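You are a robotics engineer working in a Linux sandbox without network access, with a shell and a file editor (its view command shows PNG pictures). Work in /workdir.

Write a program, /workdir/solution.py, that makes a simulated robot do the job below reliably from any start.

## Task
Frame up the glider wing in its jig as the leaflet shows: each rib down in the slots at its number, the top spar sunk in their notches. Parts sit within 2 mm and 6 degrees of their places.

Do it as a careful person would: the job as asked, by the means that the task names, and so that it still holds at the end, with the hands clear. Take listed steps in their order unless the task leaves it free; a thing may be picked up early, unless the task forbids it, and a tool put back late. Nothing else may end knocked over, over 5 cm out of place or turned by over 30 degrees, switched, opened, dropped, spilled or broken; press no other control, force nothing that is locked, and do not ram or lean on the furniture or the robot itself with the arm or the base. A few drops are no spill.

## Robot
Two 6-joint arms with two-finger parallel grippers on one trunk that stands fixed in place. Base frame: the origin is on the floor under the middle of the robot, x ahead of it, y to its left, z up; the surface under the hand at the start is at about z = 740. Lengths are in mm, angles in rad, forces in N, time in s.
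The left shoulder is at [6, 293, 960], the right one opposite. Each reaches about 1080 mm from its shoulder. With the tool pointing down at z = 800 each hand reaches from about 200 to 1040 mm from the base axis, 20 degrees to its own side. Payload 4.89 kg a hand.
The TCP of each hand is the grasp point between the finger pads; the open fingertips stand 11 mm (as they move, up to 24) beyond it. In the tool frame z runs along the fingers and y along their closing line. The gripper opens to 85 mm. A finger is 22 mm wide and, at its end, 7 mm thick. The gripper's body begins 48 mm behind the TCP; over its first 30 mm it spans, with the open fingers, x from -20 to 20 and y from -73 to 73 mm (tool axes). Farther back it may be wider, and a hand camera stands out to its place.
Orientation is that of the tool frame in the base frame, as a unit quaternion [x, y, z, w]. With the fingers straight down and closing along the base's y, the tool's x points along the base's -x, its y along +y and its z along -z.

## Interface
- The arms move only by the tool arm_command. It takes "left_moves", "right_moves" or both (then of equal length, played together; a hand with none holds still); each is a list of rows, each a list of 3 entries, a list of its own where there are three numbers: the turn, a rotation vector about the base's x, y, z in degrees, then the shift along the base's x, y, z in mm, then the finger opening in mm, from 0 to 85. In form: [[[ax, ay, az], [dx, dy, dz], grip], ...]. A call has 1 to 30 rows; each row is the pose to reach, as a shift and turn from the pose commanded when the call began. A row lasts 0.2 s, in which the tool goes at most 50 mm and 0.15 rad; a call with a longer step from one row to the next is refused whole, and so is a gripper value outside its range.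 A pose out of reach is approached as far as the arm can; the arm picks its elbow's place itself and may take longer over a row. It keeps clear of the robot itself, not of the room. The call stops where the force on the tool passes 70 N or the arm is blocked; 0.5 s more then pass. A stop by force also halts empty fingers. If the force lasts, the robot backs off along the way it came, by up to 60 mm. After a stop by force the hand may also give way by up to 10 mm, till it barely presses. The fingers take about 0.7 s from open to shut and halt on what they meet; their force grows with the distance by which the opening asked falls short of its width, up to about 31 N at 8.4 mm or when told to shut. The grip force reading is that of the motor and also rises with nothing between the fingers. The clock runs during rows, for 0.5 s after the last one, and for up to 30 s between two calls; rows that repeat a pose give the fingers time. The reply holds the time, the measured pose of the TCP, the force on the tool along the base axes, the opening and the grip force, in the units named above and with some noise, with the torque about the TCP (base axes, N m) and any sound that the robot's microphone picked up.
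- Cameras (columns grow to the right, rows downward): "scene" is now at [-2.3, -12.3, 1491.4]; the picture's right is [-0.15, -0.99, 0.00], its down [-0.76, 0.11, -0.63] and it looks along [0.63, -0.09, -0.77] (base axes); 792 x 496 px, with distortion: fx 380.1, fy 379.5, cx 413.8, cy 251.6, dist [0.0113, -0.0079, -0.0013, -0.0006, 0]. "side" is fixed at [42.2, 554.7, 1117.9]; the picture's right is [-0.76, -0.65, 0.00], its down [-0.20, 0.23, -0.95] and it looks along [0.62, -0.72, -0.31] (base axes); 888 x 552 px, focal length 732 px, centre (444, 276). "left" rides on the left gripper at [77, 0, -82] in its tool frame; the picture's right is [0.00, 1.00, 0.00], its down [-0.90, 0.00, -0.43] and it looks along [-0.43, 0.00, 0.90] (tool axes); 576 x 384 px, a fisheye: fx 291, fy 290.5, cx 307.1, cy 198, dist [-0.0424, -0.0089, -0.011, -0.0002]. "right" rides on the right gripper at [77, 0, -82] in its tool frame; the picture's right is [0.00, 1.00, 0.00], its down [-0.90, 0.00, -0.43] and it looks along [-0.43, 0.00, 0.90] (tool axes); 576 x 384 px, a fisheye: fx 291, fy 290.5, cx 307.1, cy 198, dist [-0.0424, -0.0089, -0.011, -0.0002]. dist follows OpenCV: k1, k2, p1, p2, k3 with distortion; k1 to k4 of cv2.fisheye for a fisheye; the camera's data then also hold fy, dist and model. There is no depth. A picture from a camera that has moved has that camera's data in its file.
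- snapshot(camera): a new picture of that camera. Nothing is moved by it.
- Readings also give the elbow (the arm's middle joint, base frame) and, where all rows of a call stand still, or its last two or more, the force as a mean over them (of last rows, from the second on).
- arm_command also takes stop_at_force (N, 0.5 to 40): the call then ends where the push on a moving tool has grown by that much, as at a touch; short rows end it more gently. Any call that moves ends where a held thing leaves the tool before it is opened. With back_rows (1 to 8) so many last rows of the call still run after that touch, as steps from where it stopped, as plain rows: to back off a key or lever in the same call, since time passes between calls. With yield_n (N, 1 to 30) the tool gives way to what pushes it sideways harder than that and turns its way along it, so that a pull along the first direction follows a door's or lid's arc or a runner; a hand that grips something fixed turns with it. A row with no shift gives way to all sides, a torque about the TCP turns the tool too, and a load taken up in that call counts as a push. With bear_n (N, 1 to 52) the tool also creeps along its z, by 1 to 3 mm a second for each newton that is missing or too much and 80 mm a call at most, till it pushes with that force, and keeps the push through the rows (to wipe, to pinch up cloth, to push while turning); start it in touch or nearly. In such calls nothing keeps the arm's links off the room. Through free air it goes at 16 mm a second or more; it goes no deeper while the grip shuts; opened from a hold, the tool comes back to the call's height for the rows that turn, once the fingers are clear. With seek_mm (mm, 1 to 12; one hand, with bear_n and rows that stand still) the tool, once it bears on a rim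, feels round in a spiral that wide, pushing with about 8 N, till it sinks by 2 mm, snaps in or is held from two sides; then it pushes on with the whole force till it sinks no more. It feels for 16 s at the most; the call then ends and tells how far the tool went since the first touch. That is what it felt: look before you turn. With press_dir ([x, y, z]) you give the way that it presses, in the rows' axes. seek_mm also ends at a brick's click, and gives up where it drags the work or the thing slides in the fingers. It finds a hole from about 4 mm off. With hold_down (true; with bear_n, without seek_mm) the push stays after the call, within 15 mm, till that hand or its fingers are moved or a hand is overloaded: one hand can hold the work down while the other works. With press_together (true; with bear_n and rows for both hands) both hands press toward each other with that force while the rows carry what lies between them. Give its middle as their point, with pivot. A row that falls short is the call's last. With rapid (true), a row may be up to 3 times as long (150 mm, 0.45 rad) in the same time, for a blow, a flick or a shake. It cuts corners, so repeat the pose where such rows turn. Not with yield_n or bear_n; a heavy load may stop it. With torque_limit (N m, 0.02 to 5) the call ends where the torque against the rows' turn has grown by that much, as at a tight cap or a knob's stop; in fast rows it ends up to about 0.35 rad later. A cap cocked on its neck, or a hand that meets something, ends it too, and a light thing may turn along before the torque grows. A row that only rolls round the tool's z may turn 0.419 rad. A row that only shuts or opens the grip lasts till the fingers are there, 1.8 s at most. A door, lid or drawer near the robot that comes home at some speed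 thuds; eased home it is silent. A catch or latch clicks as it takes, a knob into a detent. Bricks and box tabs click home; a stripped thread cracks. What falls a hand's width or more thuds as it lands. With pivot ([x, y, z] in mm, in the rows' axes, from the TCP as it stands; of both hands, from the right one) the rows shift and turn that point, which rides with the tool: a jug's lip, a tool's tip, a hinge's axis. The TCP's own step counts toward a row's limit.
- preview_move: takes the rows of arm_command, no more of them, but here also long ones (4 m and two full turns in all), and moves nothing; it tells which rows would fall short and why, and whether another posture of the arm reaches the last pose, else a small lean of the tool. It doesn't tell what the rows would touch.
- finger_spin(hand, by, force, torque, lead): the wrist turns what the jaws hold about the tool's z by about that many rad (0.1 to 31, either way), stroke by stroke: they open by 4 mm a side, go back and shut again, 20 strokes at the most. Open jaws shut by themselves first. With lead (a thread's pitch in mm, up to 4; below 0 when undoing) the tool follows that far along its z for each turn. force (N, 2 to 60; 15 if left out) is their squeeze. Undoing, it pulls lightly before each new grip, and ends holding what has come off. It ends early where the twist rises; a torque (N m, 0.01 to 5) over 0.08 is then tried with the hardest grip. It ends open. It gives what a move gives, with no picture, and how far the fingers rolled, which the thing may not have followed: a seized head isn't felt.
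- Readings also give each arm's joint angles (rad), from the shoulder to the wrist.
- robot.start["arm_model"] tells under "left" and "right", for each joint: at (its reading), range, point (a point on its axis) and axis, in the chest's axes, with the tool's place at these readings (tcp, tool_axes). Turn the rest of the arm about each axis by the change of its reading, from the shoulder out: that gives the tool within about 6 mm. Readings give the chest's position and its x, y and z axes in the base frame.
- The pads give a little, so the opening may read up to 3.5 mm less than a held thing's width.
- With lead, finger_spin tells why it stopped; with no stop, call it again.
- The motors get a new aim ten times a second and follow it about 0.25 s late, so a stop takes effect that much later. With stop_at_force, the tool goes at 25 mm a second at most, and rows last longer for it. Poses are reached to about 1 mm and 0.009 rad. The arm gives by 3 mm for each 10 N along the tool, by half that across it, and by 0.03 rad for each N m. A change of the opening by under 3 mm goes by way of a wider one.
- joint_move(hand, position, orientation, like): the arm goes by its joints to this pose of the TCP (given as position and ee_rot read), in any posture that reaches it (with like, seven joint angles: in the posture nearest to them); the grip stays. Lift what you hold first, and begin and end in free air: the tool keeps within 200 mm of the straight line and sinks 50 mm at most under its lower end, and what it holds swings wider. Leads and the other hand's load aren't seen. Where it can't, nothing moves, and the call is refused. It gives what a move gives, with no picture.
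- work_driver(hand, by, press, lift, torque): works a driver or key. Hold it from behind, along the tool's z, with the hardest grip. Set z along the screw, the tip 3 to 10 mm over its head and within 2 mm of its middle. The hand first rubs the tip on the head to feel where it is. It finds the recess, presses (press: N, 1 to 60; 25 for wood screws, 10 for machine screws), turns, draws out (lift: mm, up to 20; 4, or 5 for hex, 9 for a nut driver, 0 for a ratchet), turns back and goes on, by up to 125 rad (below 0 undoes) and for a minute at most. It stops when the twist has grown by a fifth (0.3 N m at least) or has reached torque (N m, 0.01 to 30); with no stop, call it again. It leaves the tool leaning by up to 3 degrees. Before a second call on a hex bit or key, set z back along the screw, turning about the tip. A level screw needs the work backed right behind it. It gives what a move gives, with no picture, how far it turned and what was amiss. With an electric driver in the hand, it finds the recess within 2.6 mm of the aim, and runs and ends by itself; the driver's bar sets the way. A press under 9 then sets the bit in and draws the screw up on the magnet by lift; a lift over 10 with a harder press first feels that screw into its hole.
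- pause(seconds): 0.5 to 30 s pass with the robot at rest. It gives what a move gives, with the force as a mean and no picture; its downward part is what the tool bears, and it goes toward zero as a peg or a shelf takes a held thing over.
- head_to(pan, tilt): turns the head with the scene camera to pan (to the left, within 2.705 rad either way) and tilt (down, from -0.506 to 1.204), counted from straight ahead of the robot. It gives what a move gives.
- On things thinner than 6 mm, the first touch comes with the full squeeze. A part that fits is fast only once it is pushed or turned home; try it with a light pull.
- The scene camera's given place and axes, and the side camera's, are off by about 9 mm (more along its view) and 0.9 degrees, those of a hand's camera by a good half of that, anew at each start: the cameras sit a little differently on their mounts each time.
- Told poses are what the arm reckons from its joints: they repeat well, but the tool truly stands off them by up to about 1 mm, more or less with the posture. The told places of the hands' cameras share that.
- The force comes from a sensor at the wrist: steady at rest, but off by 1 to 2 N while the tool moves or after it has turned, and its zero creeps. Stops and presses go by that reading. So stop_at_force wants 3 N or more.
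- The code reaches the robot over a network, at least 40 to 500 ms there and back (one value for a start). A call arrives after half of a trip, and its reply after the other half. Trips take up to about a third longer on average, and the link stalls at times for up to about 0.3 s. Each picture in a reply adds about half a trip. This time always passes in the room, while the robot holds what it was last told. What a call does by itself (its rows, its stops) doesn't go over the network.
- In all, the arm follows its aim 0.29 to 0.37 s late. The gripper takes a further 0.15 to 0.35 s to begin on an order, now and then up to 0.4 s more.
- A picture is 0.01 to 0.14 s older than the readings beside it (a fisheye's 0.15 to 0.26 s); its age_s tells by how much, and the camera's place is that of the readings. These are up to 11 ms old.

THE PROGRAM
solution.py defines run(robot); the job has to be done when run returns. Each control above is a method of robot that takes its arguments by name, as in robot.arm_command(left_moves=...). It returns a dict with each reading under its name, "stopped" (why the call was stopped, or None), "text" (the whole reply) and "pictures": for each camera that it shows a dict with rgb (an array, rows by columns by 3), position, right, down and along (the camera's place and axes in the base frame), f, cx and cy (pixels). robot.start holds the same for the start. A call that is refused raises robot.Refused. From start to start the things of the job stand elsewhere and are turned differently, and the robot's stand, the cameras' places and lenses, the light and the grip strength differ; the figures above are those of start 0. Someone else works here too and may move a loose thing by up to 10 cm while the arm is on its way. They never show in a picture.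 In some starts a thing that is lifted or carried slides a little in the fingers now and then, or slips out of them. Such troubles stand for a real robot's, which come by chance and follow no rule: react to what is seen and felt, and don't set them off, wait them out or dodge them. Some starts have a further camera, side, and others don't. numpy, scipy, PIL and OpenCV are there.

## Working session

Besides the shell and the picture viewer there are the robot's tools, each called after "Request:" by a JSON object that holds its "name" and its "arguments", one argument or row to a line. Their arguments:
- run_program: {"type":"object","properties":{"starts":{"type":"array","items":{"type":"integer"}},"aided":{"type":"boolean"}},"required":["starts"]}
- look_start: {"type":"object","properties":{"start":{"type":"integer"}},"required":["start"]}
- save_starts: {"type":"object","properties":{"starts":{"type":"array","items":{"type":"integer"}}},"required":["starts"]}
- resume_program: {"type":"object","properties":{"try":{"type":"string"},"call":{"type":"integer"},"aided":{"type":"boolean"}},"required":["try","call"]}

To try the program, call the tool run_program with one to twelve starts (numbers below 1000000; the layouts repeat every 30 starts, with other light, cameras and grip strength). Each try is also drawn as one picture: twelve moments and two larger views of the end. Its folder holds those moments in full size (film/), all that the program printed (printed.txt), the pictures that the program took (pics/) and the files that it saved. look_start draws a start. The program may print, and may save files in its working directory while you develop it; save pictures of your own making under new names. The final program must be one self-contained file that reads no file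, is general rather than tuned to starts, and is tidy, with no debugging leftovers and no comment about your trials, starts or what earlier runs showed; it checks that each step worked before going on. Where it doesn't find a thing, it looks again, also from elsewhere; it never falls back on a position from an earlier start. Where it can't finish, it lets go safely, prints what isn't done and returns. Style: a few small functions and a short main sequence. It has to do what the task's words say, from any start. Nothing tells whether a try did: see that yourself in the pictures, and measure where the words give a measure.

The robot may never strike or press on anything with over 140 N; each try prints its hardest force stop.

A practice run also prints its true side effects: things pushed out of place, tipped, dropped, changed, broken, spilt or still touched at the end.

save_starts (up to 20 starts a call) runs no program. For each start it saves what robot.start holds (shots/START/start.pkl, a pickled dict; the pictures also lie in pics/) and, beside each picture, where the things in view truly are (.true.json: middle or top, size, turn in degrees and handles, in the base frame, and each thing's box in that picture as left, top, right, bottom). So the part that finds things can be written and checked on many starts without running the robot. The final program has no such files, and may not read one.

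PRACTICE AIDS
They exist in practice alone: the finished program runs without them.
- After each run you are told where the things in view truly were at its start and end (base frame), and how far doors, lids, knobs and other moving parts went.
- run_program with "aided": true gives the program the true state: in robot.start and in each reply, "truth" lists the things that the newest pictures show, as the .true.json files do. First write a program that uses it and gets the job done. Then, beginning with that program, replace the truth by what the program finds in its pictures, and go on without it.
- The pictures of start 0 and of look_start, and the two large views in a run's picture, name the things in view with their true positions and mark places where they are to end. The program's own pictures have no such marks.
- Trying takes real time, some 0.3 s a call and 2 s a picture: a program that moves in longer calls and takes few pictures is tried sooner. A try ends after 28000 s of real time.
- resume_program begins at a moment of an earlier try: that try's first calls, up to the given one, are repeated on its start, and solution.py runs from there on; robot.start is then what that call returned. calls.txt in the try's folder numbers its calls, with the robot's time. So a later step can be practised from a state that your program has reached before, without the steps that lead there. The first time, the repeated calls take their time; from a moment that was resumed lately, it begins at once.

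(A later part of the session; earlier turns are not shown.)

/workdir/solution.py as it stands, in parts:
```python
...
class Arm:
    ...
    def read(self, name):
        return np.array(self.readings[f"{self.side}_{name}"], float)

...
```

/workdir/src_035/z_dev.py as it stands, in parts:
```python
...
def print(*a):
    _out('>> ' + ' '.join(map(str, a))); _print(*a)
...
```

View /workdir/runs/035_start211/film.png

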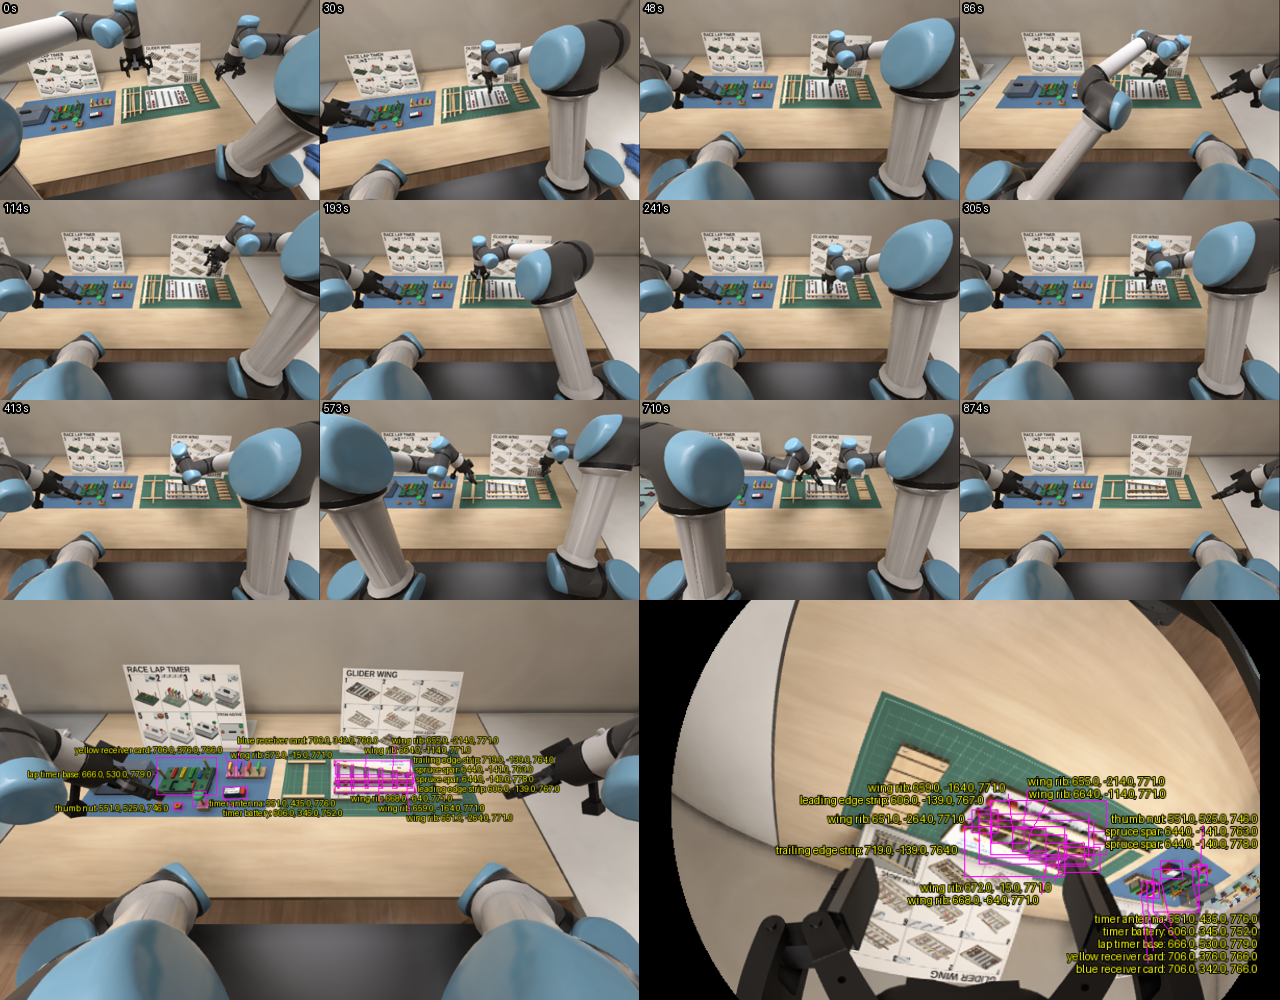

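Request:
{"name": "run_program", "arguments": {
  "starts": [222,223,224,225,226,227,228,229,230,231,232,233]
}}

```text
start 222: the program ran to its end; ended at 917 s after 445 calls; force stops 0; side effects: none; picture: runs/036_start222/film.png
truly, at the start (base frame, mm): leading edge strip middle [793.0, -94.0, 756.0], turned 71.0 degrees; spruce spar middle [676.0, 93.0, 755.0], turned 0.0 degrees; spruce spar middle [676.0, 121.0, 755.0], turned 0.0 degrees; trailing edge strip middle [676.0, 156.0, 756.0], turned 10.0 degrees; wing rib middle [692.0, -402.0, 755.0], turned 0.0 degrees; wing rib middle [596.0, -402.0, 755.0], turned 0.0 degrees; wing rib middle [756.0, -402.0, 755.0], turned 0.0 degrees; wing rib middle [628.0, -402.0, 755.0], turned 0.0 degrees; wing rib middle [724.0, -402.0, 755.0], turned 0.0 degrees; wing rib middle [660.0, -402.0, 755.0], turned 0.0 degrees; green receiver card middle [706.0, 274.0, 766.0], turned -90.0 degrees; red receiver card middle [706.0, 308.0, 766.0], turned -90.0 degrees; timer battery middle [606.0, 345.0, 752.0], turned -86.0 degrees; blue receiver card middle [706.0, 342.0, 766.0], turned -90.0 degrees; yellow receiver card middle [706.0, 376.0, 766.0], turned -90.0 degrees; timer antenna middle [551.0, 435.0, 776.0], turned 90.0 degrees
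truly, at the end (base frame, mm): leading edge strip middle [606.0, -140.0, 767.0], turned -90.0 degrees; spruce spar middle [644.0, -140.0, 778.0], turned -90.0 degrees; spruce spar middle [644.0, -140.0, 763.0], turned -90.0 degrees; trailing edge strip middle [720.0, -140.0, 764.0], turned -90.0 degrees; wing rib middle [672.0, -15.0, 771.0], turned -90.0 degrees; wing rib middle [668.0, -65.0, 771.0], turned -90.0 degrees; wing rib middle [664.0, -115.0, 771.0], turned -90.0 degrees; wing rib middle [659.0, -165.0, 771.0], turned -90.0 degrees; wing rib middle [655.0, -215.0, 771.0], turned -90.0 degrees; wing rib middle [650.0, -265.0, 771.0], turned -90.0 degrees; timer antenna middle [551.0, 435.0, 776.0], turned 90.0 degrees; thumb nut middle [551.0, 525.0, 746.0], turned 90.0 degrees; timer battery middle [606.0, 345.0, 752.0], turned -86.0 degrees; lap timer base middle [666.0, 530.0, 779.0], turned -90.0 degrees; yellow receiver card middle [706.0, 376.0, 766.0], turned -90.0 degrees; blue receiver card middle [706.0, 342.0, 766.0], turned -90.0 degrees
trailing edge: the fingers did not get hold of it
rib 5: it slipped out of the fingers

start 223: the program ran to its end; ended at 713 s after 342 calls; force stops 0; side effects: none; picture: runs/036_start223/film.png
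truly, at the start (base frame, mm): leading edge strip middle [764.0, -87.0, 759.0], turned 83.0 degrees; spruce spar middle [585.0, 113.0, 755.0], turned -9.0 degrees; spruce spar middle [676.0, 171.0, 755.0], turned 0.0 degrees; trailing edge strip middle [676.0, 206.0, 756.0], turned 10.0 degrees; wing rib middle [692.0, -352.0, 755.0], turned 0.0 degrees; wing rib middle [596.0, -352.0, 755.0], turned 0.0 degrees; wing rib middle [756.0, -352.0, 755.0], turned 0.0 degrees; wing rib middle [628.0, -352.0, 755.0], turned 0.0 degrees; wing rib middle [724.0, -352.0, 755.0], turned 0.0 degrees; wing rib middle [660.0, -352.0, 755.0], turned 0.0 degrees; green receiver card middle [706.0, 324.0, 766.0], turned -90.0 degrees; red receiver card middle [706.0, 358.0, 766.0], turned -90.0 degrees; timer battery middle [606.0, 395.0, 752.0], turned -86.0 degrees; blue receiver card middle [706.0, 392.0, 766.0], turned -90.0 degrees; yellow receiver card middle [706.0, 426.0, 766.0], turned -90.0 degrees
truly, at the end (base frame, mm): leading edge strip middle [606.0, -90.0, 767.0], turned -90.0 degrees; spruce spar middle [644.0, -90.0, 778.0], turned 90.0 degrees; spruce spar middle [644.0, -90.0, 763.0], turned -90.0 degrees; trailing edge strip middle [720.0, -89.0, 764.0], turned -90.0 degrees; wing rib middle [673.0, 35.0, 771.0], turned -90.0 degrees; wing rib middle [669.0, -15.0, 771.0], turned -90.0 degrees; wing rib middle [664.0, -65.0, 771.0], turned -90.0 degrees; wing rib middle [660.0, -115.0, 771.0], turned -89.0 degrees; wing rib middle [655.0, -165.0, 771.0], turned -89.0 degrees; wing rib middle [651.0, -214.0, 771.0], turned -90.0 degrees; timer antenna middle [551.0, 485.0, 776.0], turned 90.0 degrees; timer battery middle [606.0, 395.0, 752.0], turned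 -86.0 degrees; thumb nut middle [551.0, 575.0, 746.0], turned 90.0 degrees; yellow receiver card middle [706.0, 426.0, 766.0], turned -90.0 degrees; blue receiver card middle [706.0, 392.0, 766.0], turned -90.0 degrees; red receiver card middle [706.0, 358.0, 766.0], turned -90.0 degrees

start 224: the program ran to its end; ended at 761 s after 357 calls; force stops 0; side effects: none; picture: runs/036_start224/film.png
truly, at the start (base frame, mm): leading edge strip middle [733.0, -45.0, 757.0], turned -107.0 degrees; spruce spar middle [624.0, 124.0, 755.0], turned -4.0 degrees; spruce spar middle [626.0, 171.0, 755.0], turned 0.0 degrees; trailing edge strip middle [626.0, 206.0, 756.0], turned 10.0 degrees; wing rib middle [642.0, -352.0, 755.0], turned 0.0 degrees; wing rib middle [546.0, -352.0, 755.0], turned 0.0 degrees; wing rib middle [706.0, -352.0, 755.0], turned 0.0 degrees; wing rib middle [578.0, -352.0, 755.0], turned 0.0 degrees; wing rib middle [674.0, -352.0, 755.0], turned 0.0 degrees; wing rib middle [610.0, -352.0, 755.0], turned 0.0 degrees; green receiver card middle [656.0, 324.0, 766.0], turned -90.0 degrees; red receiver card middle [656.0, 358.0, 766.0], turned -90.0 degrees; wing leaflet middle [894.0, -54.0, 873.0], turned -90.0 degrees
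truly, at the end (base frame, mm): leading edge strip middle [556.0, -90.0, 767.0], turned -90.0 degrees; spruce spar middle [594.0, -90.0, 763.0], turned 90.0 degrees; spruce spar middle [594.0, -90.0, 778.0], turned -90.0 degrees; trailing edge strip middle [670.0, -90.0, 764.0], turned -90.0 degrees; wing rib middle [623.0, 35.0, 771.0], turned -90.0 degrees; wing rib middle [618.0, -15.0, 771.0], turned -90.0 degrees; wing rib middle [614.0, -65.0, 771.0], turned -90.0 degrees; wing rib middle [609.0, -115.0, 771.0], turned -90.0 degrees; wing rib middle [604.0, -165.0, 771.0], turned -90.0 degrees; wing rib middle [600.0, -215.0, 771.0], turned -90.0 degrees; timer antenna middle [501.0, 485.0, 776.0], turned 90.0 degrees; timer battery middle [556.0, 395.0, 752.0], turned -86.0 degrees; thumb nut middle [501.0, 575.0, 746.0], turned 90.0 degrees; yellow receiver card middle [656.0, 426.0, 766.0], turned -90.0 degrees; blue receiver card middle [656.0, 392.0, 766.0], turned -90.0 degrees; red receiver card middle [656.0, 358.0, 766.0], turned -90.0 degrees
rib 3: it slipped out of the fingers
rib 3: the left arm was stopped on its way

start 225: the program ran to its end; ended at 857 s after 391 calls; force stops 0; side effects: none; picture: runs/036_start225/film.png
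truly, at the start (base frame, mm): leading edge strip middle [626.0, 109.0, 759.0], turned 0.0 degrees; spruce spar middle [626.0, 143.0, 755.0], turned 0.0 degrees; spruce spar middle [626.0, 171.0, 755.0], turned 0.0 degrees; trailing edge strip middle [626.0, 206.0, 756.0], turned 10.0 degrees; wing rib middle [642.0, -352.0, 755.0], turned 0.0 degrees; wing rib middle [546.0, -352.0, 755.0], turned 0.0 degrees; wing rib middle [706.0, -352.0, 755.0], turned 0.0 degrees; wing rib middle [578.0, -352.0, 755.0], turned 0.0 degrees; wing rib middle [674.0, -352.0, 755.0], turned 0.0 degrees; wing rib middle [610.0, -352.0, 755.0], turned 0.0 degrees; green receiver card middle [656.0, 324.0, 766.0], turned -90.0 degrees; red receiver card middle [656.0, 358.0, 766.0], turned -90.0 degrees; wing leaflet middle [844.0, -206.0, 873.0], turned -84.0 degrees; blue receiver card middle [656.0, 392.0, 766.0], turned -90.0 degrees; timer battery middle [556.0, 395.0, 752.0], turned -86.0 degrees; yellow receiver card middle [656.0, 426.0, 766.0], turned -90.0 degrees
truly, at the end (base frame, mm): leading edge strip middle [556.0, -90.0, 767.0], turned -90.0 degrees; spruce spar middle [593.0, -90.0, 778.0], turned -90.0 degrees; spruce spar middle [594.0, -90.0, 763.0], turned -90.0 degrees; trailing edge strip middle [670.0, -89.0, 764.0], turned -90.0 degrees; wing rib middle [622.0, 35.0, 771.0], turned -90.0 degrees; wing rib middle [618.0, -15.0, 771.0], turned -90.0 degrees; wing rib middle [613.0, -65.0, 771.0], turned -90.0 degrees; wing rib middle [609.0, -115.0, 771.0], turned -90.0 degrees; wing rib middle [604.0, -165.0, 771.0], turned -90.0 degrees; wing rib middle [600.0, -214.0, 771.0], turned -90.0 degrees; timer antenna middle [501.0, 485.0, 776.0], turned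 90.0 degrees; timer battery middle [556.0, 395.0, 752.0], turned -86.0 degrees; thumb nut middle [501.0, 575.0, 746.0], turned 90.0 degrees; yellow receiver card middle [656.0, 426.0, 766.0], turned -90.0 degrees; blue receiver card middle [656.0, 392.0, 766.0], turned -90.0 degrees; red receiver card middle [656.0, 358.0, 766.0], turned -90.0 degrees
rib 4: it slipped out of the fingers
rib 6: it slipped out of the fingers

start 226: the program ran to its end; ended at 740 s after 357 calls; force stops 0; side effects: none; picture: runs/036_start226/film.png
truly, at the start (base frame, mm): leading edge strip middle [547.0, 62.0, 759.0], turned -172.0 degrees; spruce spar middle [647.0, 129.0, 755.0], turned 1.0 degrees; spruce spar middle [626.0, 171.0, 755.0], turned 0.0 degrees; trailing edge strip middle [626.0, 206.0, 756.0], turned 10.0 degrees; wing rib middle [642.0, -352.0, 755.0], turned 0.0 degrees; wing rib middle [546.0, -352.0, 755.0], turned 0.0 degrees; wing rib middle [706.0, -352.0, 755.0], turned 0.0 degrees; wing rib middle [578.0, -352.0, 755.0], turned 0.0 degrees; wing rib middle [674.0, -352.0, 755.0], turned 0.0 degrees; wing rib middle [610.0, -352.0, 755.0], turned 0.0 degrees; green receiver card middle [656.0, 324.0, 766.0], turned -90.0 degrees; red receiver card middle [656.0, 358.0, 766.0], turned -90.0 degrees; blue receiver card middle [656.0, 392.0, 766.0], turned -90.0 degrees; timer battery middle [556.0, 395.0, 752.0], turned -86.0 degrees; yellow receiver card middle [656.0, 426.0, 766.0], turned -90.0 degrees; timer antenna middle [501.0, 485.0, 776.0], turned 90.0 degrees
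truly, at the end (base frame, mm): leading edge strip middle [556.0, -89.0, 767.0], turned -90.0 degrees; spruce spar middle [594.0, -90.0, 778.0], turned -90.0 degrees; spruce spar middle [594.0, -90.0, 763.0], turned -90.0 degrees; trailing edge strip middle [670.0, -89.0, 764.0], turned -90.0 degrees; wing rib middle [623.0, 36.0, 771.0], turned -90.0 degrees; wing rib middle [618.0, -14.0, 771.0], turned -90.0 degrees; wing rib middle [614.0, -64.0, 771.0], turned -90.0 degrees; wing rib middle [609.0, -114.0, 771.0], turned -90.0 degrees; wing rib middle [605.0, -164.0, 771.0], turned -90.0 degrees; wing rib middle [600.0, -214.0, 771.0], turned -90.0 degrees; timer antenna middle [501.0, 485.0, 776.0], turned 90.0 degrees; timer battery middle [556.0, 395.0, 752.0], turned -86.0 degrees; thumb nut middle [501.0, 575.0, 746.0], turned 90.0 degrees; yellow receiver card middle [656.0, 426.0, 766.0], turned -90.0 degrees; blue receiver card middle [656.0, 392.0, 766.0], turned -90.0 degrees; red receiver card middle [656.0, 358.0, 766.0], turned -90.0 degrees
rib 1: it slipped out of the fingers

start 227: the program ran to its end; ended at 714 s after 356 calls; force stops 0; side effects: none; picture: runs/036_start227/film.png
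truly, at the start (base frame, mm): leading edge strip middle [686.0, -44.0, 759.0], turned -3.0 degrees; spruce spar middle [677.0, 93.0, 755.0], turned 2.0 degrees; spruce spar middle [695.0, 123.0, 755.0], turned 1.0 degrees; trailing edge strip middle [676.0, 206.0, 756.0], turned 10.0 degrees; wing rib middle [692.0, -352.0, 755.0], turned 0.0 degrees; wing rib middle [596.0, -352.0, 755.0], turned 0.0 degrees; wing rib middle [756.0, -352.0, 755.0], turned 0.0 degrees; wing rib middle [628.0, -352.0, 755.0], turned 0.0 degrees; wing rib middle [724.0, -352.0, 755.0], turned 0.0 degrees; wing rib middle [660.0, -352.0, 755.0], turned 0.0 degrees; green receiver card middle [706.0, 324.0, 766.0], turned -90.0 degrees
truly, at the end (base frame, mm): leading edge strip middle [606.0, -90.0, 767.0], turned -90.0 degrees; spruce spar middle [644.0, -90.0, 778.0], turned -90.0 degrees; spruce spar middle [644.0, -90.0, 763.0], turned -90.0 degrees; trailing edge strip middle [720.0, -90.0, 764.0], turned -90.0 degrees; wing rib middle [672.0, 35.0, 771.0], turned -90.0 degrees; wing rib middle [668.0, -15.0, 771.0], turned -90.0 degrees; wing rib middle [664.0, -65.0, 771.0], turned -90.0 degrees; wing rib middle [660.0, -115.0, 771.0], turned -90.0 degrees; wing rib middle [655.0, -165.0, 771.0], turned -90.0 degrees; wing rib middle [651.0, -215.0, 771.0], turned -90.0 degrees; timer antenna middle [551.0, 485.0, 776.0], turned 90.0 degrees; timer battery middle [606.0, 395.0, 752.0], turned -86.0 degrees; thumb nut middle [551.0, 575.0, 746.0], turned 90.0 degrees; yellow receiver card middle [706.0, 426.0, 766.0], turned -90.0 degrees; blue receiver card middle [706.0, 392.0, 766.0], turned -90.0 degrees; red receiver card middle [706.0, 358.0, 766.0], turned -90.0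 degrees

start 228: the program ran to its end; ended at 954 s after 461 calls; force stops 0; side effects: none; picture: runs/036_start228/film.png
truly, at the start (base frame, mm): leading edge strip middle [626.0, 109.0, 759.0], turned 0.0 degrees; spruce spar middle [626.0, 143.0, 755.0], turned 0.0 degrees; spruce spar middle [626.0, 171.0, 755.0], turned 0.0 degrees; trailing edge strip middle [626.0, 206.0, 756.0], turned 10.0 degrees; wing rib middle [642.0, -352.0, 755.0], turned 0.0 degrees; wing rib middle [546.0, -352.0, 755.0], turned 0.0 degrees; wing rib middle [706.0, -352.0, 755.0], turned 0.0 degrees; wing rib middle [578.0, -352.0, 755.0], turned 0.0 degrees; wing rib middle [674.0, -352.0, 755.0], turned 0.0 degrees; wing rib middle [610.0, -352.0, 755.0], turned 0.0 degrees; green receiver card middle [656.0, 324.0, 766.0], turned -90.0 degrees; red receiver card middle [656.0, 358.0, 766.0], turned -90.0 degrees; blue receiver card middle [656.0, 392.0, 766.0], turned -90.0 degrees; timer battery middle [556.0, 395.0, 752.0], turned -86.0 degrees; yellow receiver card middle [656.0, 426.0, 766.0], turned -90.0 degrees; timer antenna middle [501.0, 485.0, 776.0], turned 90.0 degrees
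truly, at the end (base frame, mm): leading edge strip middle [556.0, -89.0, 767.0], turned -90.0 degrees; spruce spar middle [594.0, -90.0, 778.0], turned -90.0 degrees; spruce spar middle [594.0, -90.0, 763.0], turned -90.0 degrees; trailing edge strip middle [670.0, -90.0, 764.0], turned -90.0 degrees; wing rib middle [622.0, 35.0, 771.0], turned -90.0 degrees; wing rib middle [618.0, -15.0, 771.0], turned -90.0 degrees; wing rib middle [614.0, -65.0, 771.0], turned -91.0 degrees; wing rib middle [609.0, -115.0, 771.0], turned -91.0 degrees; wing rib middle [605.0, -165.0, 771.0], turned -91.0 degrees; wing rib middle [601.0, -215.0, 771.0], turned -91.0 degrees; timer antenna middle [501.0, 485.0, 776.0], turned 90.0 degrees; timer battery middle [556.0, 395.0, 752.0], turned -86.0 degrees; thumb nut middle [501.0, 575.0, 746.0], turned 90.0 degrees; yellow receiver card middle [656.0, 426.0, 766.0], turned -90.0 degrees; blue receiver card middle [656.0, 392.0, 766.0], turned -90.0 degrees; red receiver card middle [656.0, 358.0, 766.0], turned -90.0 degrees
rib 3: it slipped out of the fingers
rib 3: it slipped out of the fingers
rib 5: it slipped out of the fingers

start 229: the program ran to its end; ended at 681 s after 347 calls; force stops 0; side effects: none; picture: runs/036_start229/film.png
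truly, at the start (base frame, mm): leading edge strip middle [626.0, 109.0, 759.0], turned 0.0 degrees; spruce spar middle [626.0, 143.0, 755.0], turned 0.0 degrees; spruce spar middle [626.0, 171.0, 755.0], turned 0.0 degrees; trailing edge strip middle [626.0, 206.0, 756.0], turned 10.0 degrees; wing rib middle [642.0, -352.0, 755.0], turned 0.0 degrees; wing rib middle [546.0, -352.0, 755.0], turned 0.0 degrees; wing rib middle [706.0, -352.0, 755.0], turned 0.0 degrees; wing rib middle [578.0, -352.0, 755.0], turned 0.0 degrees; wing rib middle [674.0, -352.0, 755.0], turned 0.0 degrees; wing rib middle [610.0, -352.0, 755.0], turned 0.0 degrees; green receiver card middle [656.0, 324.0, 766.0], turned -90.0 degrees; red receiver card middle [656.0, 358.0, 766.0], turned -90.0 degrees; wing leaflet middle [877.0, -144.0, 873.0], turned -88.0 degrees; blue receiver card middle [656.0, 392.0, 766.0], turned -90.0 degrees; timer battery middle [556.0, 395.0, 752.0], turned -86.0 degrees
truly, at the end (base frame, mm): leading edge strip middle [556.0, -89.0, 767.0], turned -90.0 degrees; spruce spar middle [593.0, -90.0, 778.0], turned -90.0 degrees; spruce spar middle [594.0, -90.0, 763.0], turned -90.0 degrees; trailing edge strip middle [670.0, -90.0, 764.0], turned -90.0 degrees; wing rib middle [622.0, 35.0, 771.0], turned -90.0 degrees; wing rib middle [618.0, -15.0, 771.0], turned -90.0 degrees; wing rib middle [613.0, -65.0, 771.0], turned -90.0 degrees; wing rib middle [609.0, -115.0, 771.0], turned -90.0 degrees; wing rib middle [605.0, -164.0, 771.0], turned -90.0 degrees; wing rib middle [600.0, -215.0, 771.0], turned -90.0 degrees; timer antenna middle [501.0, 485.0, 776.0], turned 90.0 degrees; timer battery middle [556.0, 395.0, 752.0], turned -86.0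 degrees; thumb nut middle [501.0, 575.0, 746.0], turned 90.0 degrees; yellow receiver card middle [656.0, 426.0, 766.0], turned -90.0 degrees; blue receiver card middle [656.0, 392.0, 766.0], turned -90.0 degrees; red receiver card middle [656.0, 358.0, 766.0], turned -90.0 degrees

start 230: the program ran to its end; ended at 657 s after 340 calls; force stops 0; side effects: none; picture: runs/036_start230/film.png
truly, at the start (base frame, mm): leading edge strip middle [626.0, 109.0, 759.0], turned 0.0 degrees; spruce spar middle [626.0, 143.0, 755.0], turned 0.0 degrees; spruce spar middle [626.0, 171.0, 755.0], turned 0.0 degrees; trailing edge strip middle [631.0, 210.0, 756.0], turned 11.0 degrees; wing rib middle [642.0, -352.0, 755.0], turned 0.0 degrees; wing rib middle [546.0, -352.0, 755.0], turned 0.0 degrees; wing rib middle [706.0, -352.0, 755.0], turned 0.0 degrees; wing rib middle [578.0, -352.0, 755.0], turned 0.0 degrees; wing rib middle [674.0, -352.0, 755.0], turned 0.0 degrees; wing rib middle [610.0, -352.0, 755.0], turned 0.0 degrees; green receiver card middle [656.0, 324.0, 766.0], turned -90.0 degrees; red receiver card middle [656.0, 358.0, 766.0], turned -90.0 degrees; blue receiver card middle [656.0, 392.0, 766.0], turned -90.0 degrees; timer battery middle [556.0, 395.0, 752.0], turned -86.0 degrees
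truly, at the end (base frame, mm): leading edge strip middle [556.0, -90.0, 767.0], turned -90.0 degrees; spruce spar middle [594.0, -90.0, 778.0], turned -90.0 degrees; spruce spar middle [594.0, -90.0, 763.0], turned -90.0 degrees; trailing edge strip middle [669.0, -90.0, 764.0], turned -90.0 degrees; wing rib middle [622.0, 35.0, 771.0], turned -90.0 degrees; wing rib middle [618.0, -15.0, 771.0], turned -90.0 degrees; wing rib middle [614.0, -65.0, 771.0], turned -90.0 degrees; wing rib middle [609.0, -115.0, 771.0], turned -90.0 degrees; wing rib middle [605.0, -164.0, 771.0], turned -90.0 degrees; wing rib middle [600.0, -214.0, 771.0], turned -90.0 degrees; timer antenna middle [501.0, 485.0, 776.0], turned 90.0 degrees; timer battery middle [556.0, 395.0, 752.0], turned -86.0 degrees; thumb nut middle [501.0, 575.0, 746.0], turned 90.0 degrees; yellow receiver card middle [656.0, 426.0, 766.0], turned -90.0 degrees; blue receiver card middle [656.0, 392.0, 766.0], turned -90.0 degrees; red receiver card middle [656.0, 358.0, 766.0], turned -90.0 degrees

start 231: the program ran to its end; ended at 870 s after 365 calls; force stops 0; side effects: none; picture: runs/036_start231/film.png
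truly, at the start (base frame, mm): leading edge strip middle [601.0, 32.0, 754.0], turned 169.0 degrees; spruce spar middle [726.0, 93.0, 755.0], turned 0.0 degrees; spruce spar middle [726.0, 121.0, 755.0], turned 0.0 degrees; trailing edge strip middle [726.0, 156.0, 756.0], turned 10.0 degrees; wing rib middle [742.0, -402.0, 755.0], turned 0.0 degrees; wing rib middle [646.0, -402.0, 755.0], turned 0.0 degrees; wing rib middle [806.0, -402.0, 755.0], turned 0.0 degrees; wing rib middle [678.0, -402.0, 755.0], turned 0.0 degrees; wing rib middle [774.0, -402.0, 755.0], turned 0.0 degrees; wing rib middle [710.0, -402.0, 755.0], turned 0.0 degrees; green receiver card middle [756.0, 274.0, 766.0], turned -90.0 degrees; timer battery middle [656.0, 345.0, 752.0], turned -86.0 degrees; red receiver card middle [756.0, 308.0, 766.0], turned -90.0 degrees; timer antenna middle [601.0, 435.0, 776.0], turned 90.0 degrees; blue receiver card middle [756.0, 342.0, 766.0], turned -90.0 degrees; yellow receiver card middle [756.0, 376.0, 766.0], turned -90.0 degrees
truly, at the end (base frame, mm): leading edge strip middle [657.0, -140.0, 767.0], turned -90.0 degrees; spruce spar middle [695.0, -139.0, 778.0], turned -90.0 degrees; spruce spar middle [694.0, -140.0, 763.0], turned -90.0 degrees; trailing edge strip middle [770.0, -140.0, 764.0], turned -90.0 degrees; wing rib middle [723.0, -15.0, 771.0], turned -90.0 degrees; wing rib middle [719.0, -65.0, 771.0], turned -90.0 degrees; wing rib middle [714.0, -115.0, 771.0], turned -90.0 degrees; wing rib middle [710.0, -165.0, 771.0], turned -90.0 degrees; wing rib middle [705.0, -215.0, 771.0], turned -90.0 degrees; wing rib middle [701.0, -265.0, 771.0], turned -90.0 degrees; timer antenna middle [601.0, 435.0, 776.0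], turned 90.0 degrees; thumb nut middle [601.0, 525.0, 746.0], turned 90.0 degrees; timer battery middle [656.0, 345.0, 752.0], turned -86.0 degrees; lap timer base middle [716.0, 530.0, 779.0], turned -90.0 degrees; yellow receiver card middle [756.0, 376.0, 766.0], turned -90.0 degrees; blue receiver card middle [756.0, 342.0, 766.0], turned -90.0 degrees

start 232: the program ran to its end; ended at 778 s after 374 calls; force stops 0; side effects: none; picture: runs/036_start232/film.png
truly, at the start (base frame, mm): leading edge strip middle [738.0, -24.0, 747.0], turned -85.0 degrees; spruce spar middle [626.0, 143.0, 755.0], turned 0.0 degrees; spruce spar middle [542.0, 117.0, 755.0], turned -1.0 degrees; trailing edge strip middle [626.0, 206.0, 756.0], turned 10.0 degrees; wing rib middle [642.0, -352.0, 755.0], turned 0.0 degrees; wing rib middle [546.0, -352.0, 755.0], turned 0.0 degrees; wing rib middle [706.0, -352.0, 755.0], turned 0.0 degrees; wing rib middle [578.0, -352.0, 755.0], turned 0.0 degrees; wing rib middle [674.0, -352.0, 755.0], turned 0.0 degrees; wing rib middle [610.0, -352.0, 755.0], turned 0.0 degrees; green receiver card middle [656.0, 324.0, 766.0], turned -90.0 degrees; red receiver card middle [656.0, 358.0, 766.0], turned -90.0 degrees; blue receiver card middle [656.0, 392.0, 766.0], turned -90.0 degrees; timer battery middle [556.0, 395.0, 752.0], turned -86.0 degrees; wing leaflet middle [899.0, -27.0, 873.0], turned -95.0 degrees; yellow receiver card middle [656.0, 426.0, 766.0], turned -90.0 degrees
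truly, at the end (base frame, mm): leading edge strip middle [556.0, -89.0, 767.0], turned -90.0 degrees; spruce spar middle [594.0, -90.0, 778.0], turned -90.0 degrees; spruce spar middle [594.0, -90.0, 763.0], turned 90.0 degrees; trailing edge strip middle [670.0, -90.0, 764.0], turned -90.0 degrees; wing rib middle [623.0, 36.0, 771.0], turned -90.0 degrees; wing rib middle [618.0, -14.0, 771.0], turned -90.0 degrees; wing rib middle [614.0, -64.0, 771.0], turned -90.0 degrees; wing rib middle [610.0, -114.0, 771.0], turned -90.0 degrees; wing rib middle [605.0, -164.0, 771.0], turned -90.0 degrees; wing rib middle [601.0, -214.0, 771.0], turned -90.0 degrees; timer antenna middle [501.0, 485.0, 776.0], turned 90.0 degrees; timer battery middle [556.0, 395.0, 752.0], turned -86.0 degrees; thumb nut middle [501.0, 575.0, 746.0], turned 90.0 degrees; yellow receiver card middle [656.0, 426.0, 766.0], turned -90.0 degrees; blue receiver card middle [656.0, 392.0, 766.0], turned -90.0 degrees; red receiver card middle [656.0, 358.0, 766.0], turned -90.0 degrees
leading edge: it slipped out of the fingers

start 233: the program ran to its end; ended at 728 s after 329 calls; force stops 0; side effects: none; picture: runs/036_start233/film.png
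truly, at the start (base frame, mm): leading edge strip middle [726.0, 59.0, 759.0], turned 0.0 degrees; spruce spar middle [726.0, 93.0, 755.0], turned 0.0 degrees; spruce spar middle [726.0, 121.0, 755.0], turned 0.0 degrees; trailing edge strip middle [726.0, 156.0, 756.0], turned 10.0 degrees; wing rib middle [742.0, -402.0, 755.0], turned 0.0 degrees; wing rib middle [646.0, -402.0, 755.0], turned 0.0 degrees; wing rib middle [806.0, -402.0, 755.0], turned 0.0 degrees; wing rib middle [678.0, -402.0, 755.0], turned 0.0 degrees; wing rib middle [774.0, -402.0, 755.0], turned 0.0 degrees; wing rib middle [710.0, -402.0, 755.0], turned 0.0 degrees; green receiver card middle [756.0, 274.0, 766.0], turned -90.0 degrees; timer battery middle [656.0, 345.0, 752.0], turned -86.0 degrees; red receiver card middle [756.0, 308.0, 766.0], turned -90.0 degrees; blue receiver card middle [756.0, 342.0, 766.0], turned -90.0 degrees; timer antenna middle [601.0, 435.0, 776.0], turned 90.0 degrees; yellow receiver card middle [756.0, 376.0, 766.0], turned -90.0 degrees
truly, at the end (base frame, mm): leading edge strip middle [656.0, -139.0, 767.0], turned -90.0 degrees; spruce spar middle [694.0, -140.0, 778.0], turned -90.0 degrees; spruce spar middle [694.0, -140.0, 763.0], turned -90.0 degrees; trailing edge strip middle [770.0, -139.0, 764.0], turned -90.0 degrees; wing rib middle [722.0, -14.0, 771.0], turned -90.0 degrees; wing rib middle [718.0, -64.0, 771.0], turned -90.0 degrees; wing rib middle [713.0, -114.0, 771.0], turned -90.0 degrees; wing rib middle [709.0, -164.0, 771.0], turned -90.0 degrees; wing rib middle [705.0, -214.0, 771.0], turned -90.0 degrees; wing rib middle [700.0, -264.0, 771.0], turned -90.0 degrees; timer antenna middle [601.0, 435.0, 776.0],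 turned 90.0 degrees; thumb nut middle [601.0, 525.0, 746.0], turned 90.0 degrees; timer battery middle [656.0, 345.0, 752.0], turned -86.0 degrees; lap timer base middle [716.0, 530.0, 779.0], turned -90.0 degrees; yellow receiver card middle [756.0, 376.0, 766.0], turned -90.0 degrees; blue receiver card middle [756.0, 342.0, 766.0], turned -90.0 degrees
```

```bash
cd /workdir && cmp solution.py final_035.py && echo same && wc -l solution.py && python3 -c "import ast;ast.parse(open('solution.py').read());print('ok')" && grep -n "open(\|truth\|imwrite\|pickle" solution.py | head
```

```text
same
1455 solution.py
ok
```

Request:
{"name": "run_program", "arguments": {
  "starts": [234,235,236,237,238,239]
}}

```text
start 234: the program ran to its end; ended at 818 s after 365 calls; force stops 0; side effects: none; picture: runs/037_start234/film.png
truly, at the start (base frame, mm): leading edge strip middle [676.0, 59.0, 759.0], turned 0.0 degrees; spruce spar middle [676.0, 93.0, 755.0], turned 0.0 degrees; spruce spar middle [676.0, 121.0, 755.0], turned 0.0 degrees; trailing edge strip middle [676.0, 156.0, 756.0], turned 10.0 degrees; wing rib middle [692.0, -402.0, 755.0], turned 0.0 degrees; wing rib middle [596.0, -402.0, 755.0], turned 0.0 degrees; wing rib middle [756.0, -402.0, 755.0], turned 0.0 degrees; wing rib middle [628.0, -402.0, 755.0], turned 0.0 degrees; wing rib middle [724.0, -402.0, 755.0], turned 0.0 degrees; wing rib middle [660.0, -402.0, 755.0], turned 0.0 degrees; green receiver card middle [706.0, 274.0, 766.0], turned -90.0 degrees; red receiver card middle [706.0, 308.0, 766.0], turned -90.0 degrees; timer battery middle [606.0, 345.0, 752.0], turned -86.0 degrees; blue receiver card middle [706.0, 342.0, 766.0], turned -90.0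 degrees
truly, at the end (base frame, mm): leading edge strip middle [606.0, -140.0, 767.0], turned -90.0 degrees; spruce spar middle [644.0, -140.0, 778.0], turned -90.0 degrees; spruce spar middle [644.0, -140.0, 763.0], turned -90.0 degrees; trailing edge strip middle [720.0, -139.0, 764.0], turned -90.0 degrees; wing rib middle [673.0, -15.0, 771.0], turned -90.0 degrees; wing rib middle [668.0, -65.0, 771.0], turned -90.0 degrees; wing rib middle [664.0, -115.0, 771.0], turned -90.0 degrees; wing rib middle [659.0, -165.0, 771.0], turned -90.0 degrees; wing rib middle [655.0, -215.0, 771.0], turned -89.0 degrees; wing rib middle [650.0, -265.0, 771.0], turned -89.0 degrees; timer antenna middle [551.0, 435.0, 776.0], turned 90.0 degrees; thumb nut middle [551.0, 525.0, 746.0], turned 90.0 degrees; timer battery middle [606.0, 345.0, 752.0], turned -86.0 degrees; lap timer base middle [666.0, 530.0, 779.0], turned -90.0 degrees; yellow receiver card middle [706.0, 376.0, 766.0], turned -90.0 degrees; blue receiver card middle [706.0, 342.0, 766.0], turned -90.0 degrees
rib 1: it slipped out of the fingers
rib 6: it slipped out of the fingers
rib 6: the left arm was stopped on its way

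start 235: the program ran to its end; ended at 749 s after 367 calls; force stops 0; side effects: none; picture: runs/037_start235/film.png
truly, at the start (base frame, mm): leading edge strip middle [626.0, 109.0, 759.0], turned 0.0 degrees; spruce spar middle [626.0, 143.0, 755.0], turned 0.0 degrees; spruce spar middle [623.0, 174.0, 755.0], turned -1.0 degrees; trailing edge strip middle [626.0, 206.0, 756.0], turned 10.0 degrees; wing rib middle [642.0, -352.0, 755.0], turned 0.0 degrees; wing rib middle [546.0, -352.0, 755.0], turned 0.0 degrees; wing rib middle [706.0, -352.0, 755.0], turned 0.0 degrees; wing rib middle [578.0, -352.0, 755.0], turned 0.0 degrees; wing rib middle [674.0, -352.0, 755.0], turned 0.0 degrees; wing rib middle [610.0, -352.0, 755.0], turned 0.0 degrees; green receiver card middle [656.0, 324.0, 766.0], turned -90.0 degrees; red receiver card middle [656.0, 358.0, 766.0], turned -90.0 degrees; blue receiver card middle [656.0, 392.0, 766.0], turned -90.0 degrees; timer battery middle [556.0, 395.0, 752.0], turned -86.0 degrees; yellow receiver card middle [656.0, 426.0, 766.0], turned -90.0 degrees
truly, at the end (base frame, mm): leading edge strip middle [556.0, -90.0, 767.0], turned -90.0 degrees; spruce spar middle [594.0, -91.0, 778.0], turned -90.0 degrees; spruce spar middle [594.0, -90.0, 763.0], turned 90.0 degrees; trailing edge strip middle [670.0, -90.0, 764.0], turned -90.0 degrees; wing rib middle [623.0, 35.0, 771.0], turned -90.0 degrees; wing rib middle [618.0, -15.0, 771.0], turned -90.0 degrees; wing rib middle [614.0, -65.0, 771.0], turned -90.0 degrees; wing rib middle [610.0, -115.0, 771.0], turned -90.0 degrees; wing rib middle [605.0, -165.0, 771.0], turned -90.0 degrees; wing rib middle [601.0, -215.0, 771.0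], turned -90.0 degrees; timer antenna middle [501.0, 485.0, 776.0], turned 90.0 degrees; timer battery middle [556.0, 395.0, 752.0], turned -86.0 degrees; thumb nut middle [501.0, 575.0, 746.0], turned 90.0 degrees; yellow receiver card middle [656.0, 426.0, 766.0], turned -90.0 degrees; blue receiver card middle [656.0, 392.0, 766.0], turned -90.0 degrees; red receiver card middle [656.0, 358.0, 766.0], turned -90.0 degrees

start 236: the program ran to its end; ended at 1311 s after 520 calls; force stops 0; side effects: none; picture: runs/037_start236/film.png
truly, at the start (base frame, mm): leading edge strip middle [461.0, -144.0, 754.0], turned 56.0 degrees; spruce spar middle [606.0, 121.0, 755.0], turned -3.0 degrees; spruce spar middle [626.0, 171.0, 755.0], turned 0.0 degrees; trailing edge strip middle [626.0, 206.0, 756.0], turned 10.0 degrees; wing rib middle [642.0, -352.0, 755.0], turned 0.0 degrees; wing rib middle [546.0, -352.0, 755.0], turned 0.0 degrees; wing rib middle [706.0, -352.0, 755.0], turned 0.0 degrees; wing rib middle [578.0, -352.0, 755.0], turned 0.0 degrees; wing rib middle [674.0, -352.0, 755.0], turned 0.0 degrees; wing rib middle [610.0, -352.0, 755.0], turned 0.0 degrees; wing leaflet middle [851.0, -128.0, 873.0], turned -91.0 degrees; green receiver card middle [656.0, 324.0, 766.0], turned -90.0 degrees
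truly, at the end (base frame, mm): leading edge strip middle [557.0, -90.0, 767.0], turned -90.0 degrees; spruce spar middle [594.0, -90.0, 778.0], turned 90.0 degrees; spruce spar middle [594.0, -90.0, 763.0], turned -90.0 degrees; trailing edge strip middle [670.0, -90.0, 764.0], turned -90.0 degrees; wing rib middle [624.0, 35.0, 771.0], turned -90.0 degrees; wing rib middle [619.0, -15.0, 771.0], turned -90.0 degrees; wing rib middle [614.0, -65.0, 771.0], turned -90.0 degrees; wing rib middle [609.0, -115.0, 771.0], turned -90.0 degrees; wing rib middle [605.0, -165.0, 771.0], turned -90.0 degrees; wing rib middle [600.0, -215.0, 771.0], turned -90.0 degrees; timer antenna middle [501.0, 485.0, 776.0], turned 90.0 degrees; timer battery middle [556.0, 395.0, 752.0], turned -86.0 degrees; thumb nut middle [501.0, 575.0, 746.0], turned 90.0 degrees; yellow receiver card middle [656.0, 426.0, 766.0], turned -90.0 degrees; blue receiver card middle [656.0, 392.0, 766.0], turned -90.0 degrees; red receiver card middle [656.0, 358.0, 766.0], turned -90.0 degrees
rib 2: it slipped out of the fingers
rib 5: it slipped out of the fingers
rib 6: it slipped out of the fingers
rib 6: it slipped out of the fingers

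start 237: the program ran to its end; ended at 859 s after 398 calls; force stops 0; side effects: none; picture: runs/037_start237/film.png
truly, at the start (base frame, mm): leading edge strip middle [532.0, 70.0, 746.0], turned -178.0 degrees; spruce spar middle [626.0, 143.0, 755.0], turned 0.0 degrees; spruce spar middle [626.0, 171.0, 755.0], turned 0.0 degrees; trailing edge strip middle [626.0, 206.0, 756.0], turned 10.0 degrees; wing rib middle [642.0, -352.0, 755.0], turned 0.0 degrees; wing rib middle [546.0, -352.0, 755.0], turned 0.0 degrees; wing rib middle [706.0, -352.0, 755.0], turned 0.0 degrees; wing rib middle [578.0, -352.0, 755.0], turned 0.0 degrees; wing rib middle [674.0, -352.0, 755.0], turned 0.0 degrees; wing rib middle [610.0, -352.0, 755.0], turned 0.0 degrees; wing leaflet middle [897.0, -131.0, 873.0], turned -95.0 degrees; green receiver card middle [656.0, 324.0, 766.0], turned -90.0 degrees; red receiver card middle [656.0, 358.0, 766.0], turned -90.0 degrees; blue receiver card middle [656.0, 392.0, 766.0], turned -90.0 degrees; timer battery middle [556.0, 395.0, 752.0], turned -86.0 degrees; yellow receiver card middle [656.0, 426.0, 766.0], turned -90.0 degrees
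truly, at the end (base frame, mm): leading edge strip middle [556.0, -90.0, 767.0], turned -90.0 degrees; spruce spar middle [594.0, -90.0, 778.0], turned -90.0 degrees; spruce spar middle [594.0, -90.0, 763.0], turned -90.0 degrees; trailing edge strip middle [670.0, -90.0, 764.0], turned -90.0 degrees; wing rib middle [622.0, 35.0, 771.0], turned -90.0 degrees; wing rib middle [618.0, -15.0, 771.0], turned -90.0 degrees; wing rib middle [614.0, -65.0, 771.0], turned -90.0 degrees; wing rib middle [609.0, -115.0, 771.0], turned -90.0 degrees; wing rib middle [605.0, -165.0, 771.0], turned -90.0 degrees; wing rib middle [601.0, -215.0, 771.0], turned -90.0 degrees; timer antenna middle [501.0, 485.0, 776.0], turned 90.0 degrees; timer battery middle [556.0, 395.0, 752.0], turned -86.0 degrees; thumb nut middle [501.0, 575.0, 746.0], turned 90.0 degrees; yellow receiver card middle [656.0, 426.0, 766.0], turned -90.0 degrees; blue receiver card middle [656.0, 392.0, 766.0], turned -90.0 degrees; red receiver card middle [656.0, 358.0, 766.0], turned -90.0 degrees

start 238: the program ran to its end; ended at 652 s after 347 calls; force stops 0; side effects: none; picture: runs/037_start238/film.png
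truly, at the start (base frame, mm): leading edge strip middle [626.0, 109.0, 759.0], turned 0.0 degrees; spruce spar middle [628.0, 134.0, 755.0], turned 0.0 degrees; spruce spar middle [626.0, 171.0, 755.0], turned 0.0 degrees; trailing edge strip middle [626.0, 206.0, 756.0], turned 10.0 degrees; wing rib middle [642.0, -352.0, 755.0], turned 0.0 degrees; wing rib middle [546.0, -352.0, 755.0], turned 0.0 degrees; wing rib middle [706.0, -352.0, 755.0], turned 0.0 degrees; wing rib middle [578.0, -352.0, 755.0], turned 0.0 degrees; wing rib middle [674.0, -352.0, 755.0], turned 0.0 degrees; wing rib middle [610.0, -352.0, 755.0], turned 0.0 degrees; green receiver card middle [656.0, 324.0, 766.0], turned -90.0 degrees; red receiver card middle [656.0, 358.0, 766.0], turned -90.0 degrees; blue receiver card middle [656.0, 392.0, 766.0], turned -90.0 degrees; yellow receiver card middle [656.0, 426.0, 766.0], turned -90.0 degrees; timer battery middle [556.0, 395.0, 752.0], turned -86.0 degrees; timer antenna middle [501.0, 485.0, 776.0], turned 90.0 degrees
truly, at the end (base frame, mm): leading edge strip middle [556.0, -89.0, 767.0], turned -90.0 degrees; spruce spar middle [594.0, -90.0, 778.0], turned -90.0 degrees; spruce spar middle [594.0, -90.0, 763.0], turned -90.0 degrees; trailing edge strip middle [670.0, -89.0, 764.0], turned -90.0 degrees; wing rib middle [623.0, 35.0, 771.0], turned -90.0 degrees; wing rib middle [618.0, -15.0, 771.0], turned -90.0 degrees; wing rib middle [614.0, -65.0, 771.0], turned -90.0 degrees; wing rib middle [609.0, -115.0, 771.0], turned -90.0 degrees; wing rib middle [605.0, -165.0, 771.0], turned -90.0 degrees; wing rib middle [600.0, -214.0, 771.0], turned -90.0 degrees; timer antenna middle [501.0, 485.0, 776.0], turned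 90.0 degrees; timer battery middle [556.0, 395.0, 752.0], turned -86.0 degrees; thumb nut middle [501.0, 575.0, 746.0], turned 90.0 degrees; yellow receiver card middle [656.0, 426.0, 766.0], turned -90.0 degrees; blue receiver card middle [656.0, 392.0, 766.0], turned -90.0 degrees; red receiver card middle [656.0, 358.0, 766.0], turned -90.0 degrees

start 239: the program ran to its end; ended at 637 s after 336 calls; force stops 0; side effects: none; picture: runs/037_start239/film.png
truly, at the start (base frame, mm): leading edge strip middle [770.0, -103.0, 747.0], turned -88.0 degrees; spruce spar middle [644.0, 105.0, 751.0], turned 15.0 degrees; spruce spar middle [625.0, 168.0, 755.0], turned -2.0 degrees; trailing edge strip middle [626.0, 206.0, 756.0], turned 10.0 degrees; wing rib middle [642.0, -352.0, 755.0], turned 0.0 degrees; wing rib middle [546.0, -352.0, 755.0], turned 0.0 degrees; wing rib middle [706.0, -352.0, 755.0], turned 0.0 degrees; wing rib middle [578.0, -352.0, 755.0], turned 0.0 degrees; wing rib middle [674.0, -352.0, 755.0], turned 0.0 degrees; wing rib middle [610.0, -352.0, 755.0], turned 0.0 degrees; wing leaflet middle [917.0, -66.0, 873.0], turned -91.0 degrees; green receiver card middle [656.0, 324.0, 766.0], turned -90.0 degrees; red receiver card middle [656.0, 358.0, 766.0], turned -90.0 degrees; blue receiver card middle [656.0, 392.0, 766.0], turned -90.0 degrees; timer battery middle [556.0, 395.0, 752.0], turned -86.0 degrees; yellow receiver card middle [656.0, 426.0, 766.0], turned -90.0 degrees
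truly, at the end (base frame, mm): leading edge strip middle [556.0, -90.0, 767.0], turned -90.0 degrees; spruce spar middle [594.0, -91.0, 778.0], turned -90.0 degrees; spruce spar middle [594.0, -90.0, 763.0], turned 90.0 degrees; trailing edge strip middle [670.0, -90.0, 764.0], turned -90.0 degrees; wing rib middle [623.0, 35.0, 771.0], turned -90.0 degrees; wing rib middle [619.0, -15.0, 771.0], turned -90.0 degrees; wing rib middle [614.0, -65.0, 771.0], turned -90.0 degrees; wing rib middle [609.0, -115.0, 771.0], turned -90.0 degrees; wing rib middle [604.0, -165.0, 771.0], turned -90.0 degrees; wing rib middle [600.0, -215.0, 771.0], turned -90.0 degrees; timer antenna middle [501.0, 485.0, 776.0], turned 90.0 degrees; timer battery middle [556.0, 395.0, 752.0], turned -86.0 degrees; thumb nut middle [501.0, 575.0, 746.0], turned 90.0 degrees; yellow receiver card middle [656.0, 426.0, 766.0], turned -90.0 degrees; blue receiver card middle [656.0, 392.0, 766.0], turned -90.0 degrees; red receiver card middle [656.0, 358.0, 766.0], turned -90.0 degrees
```

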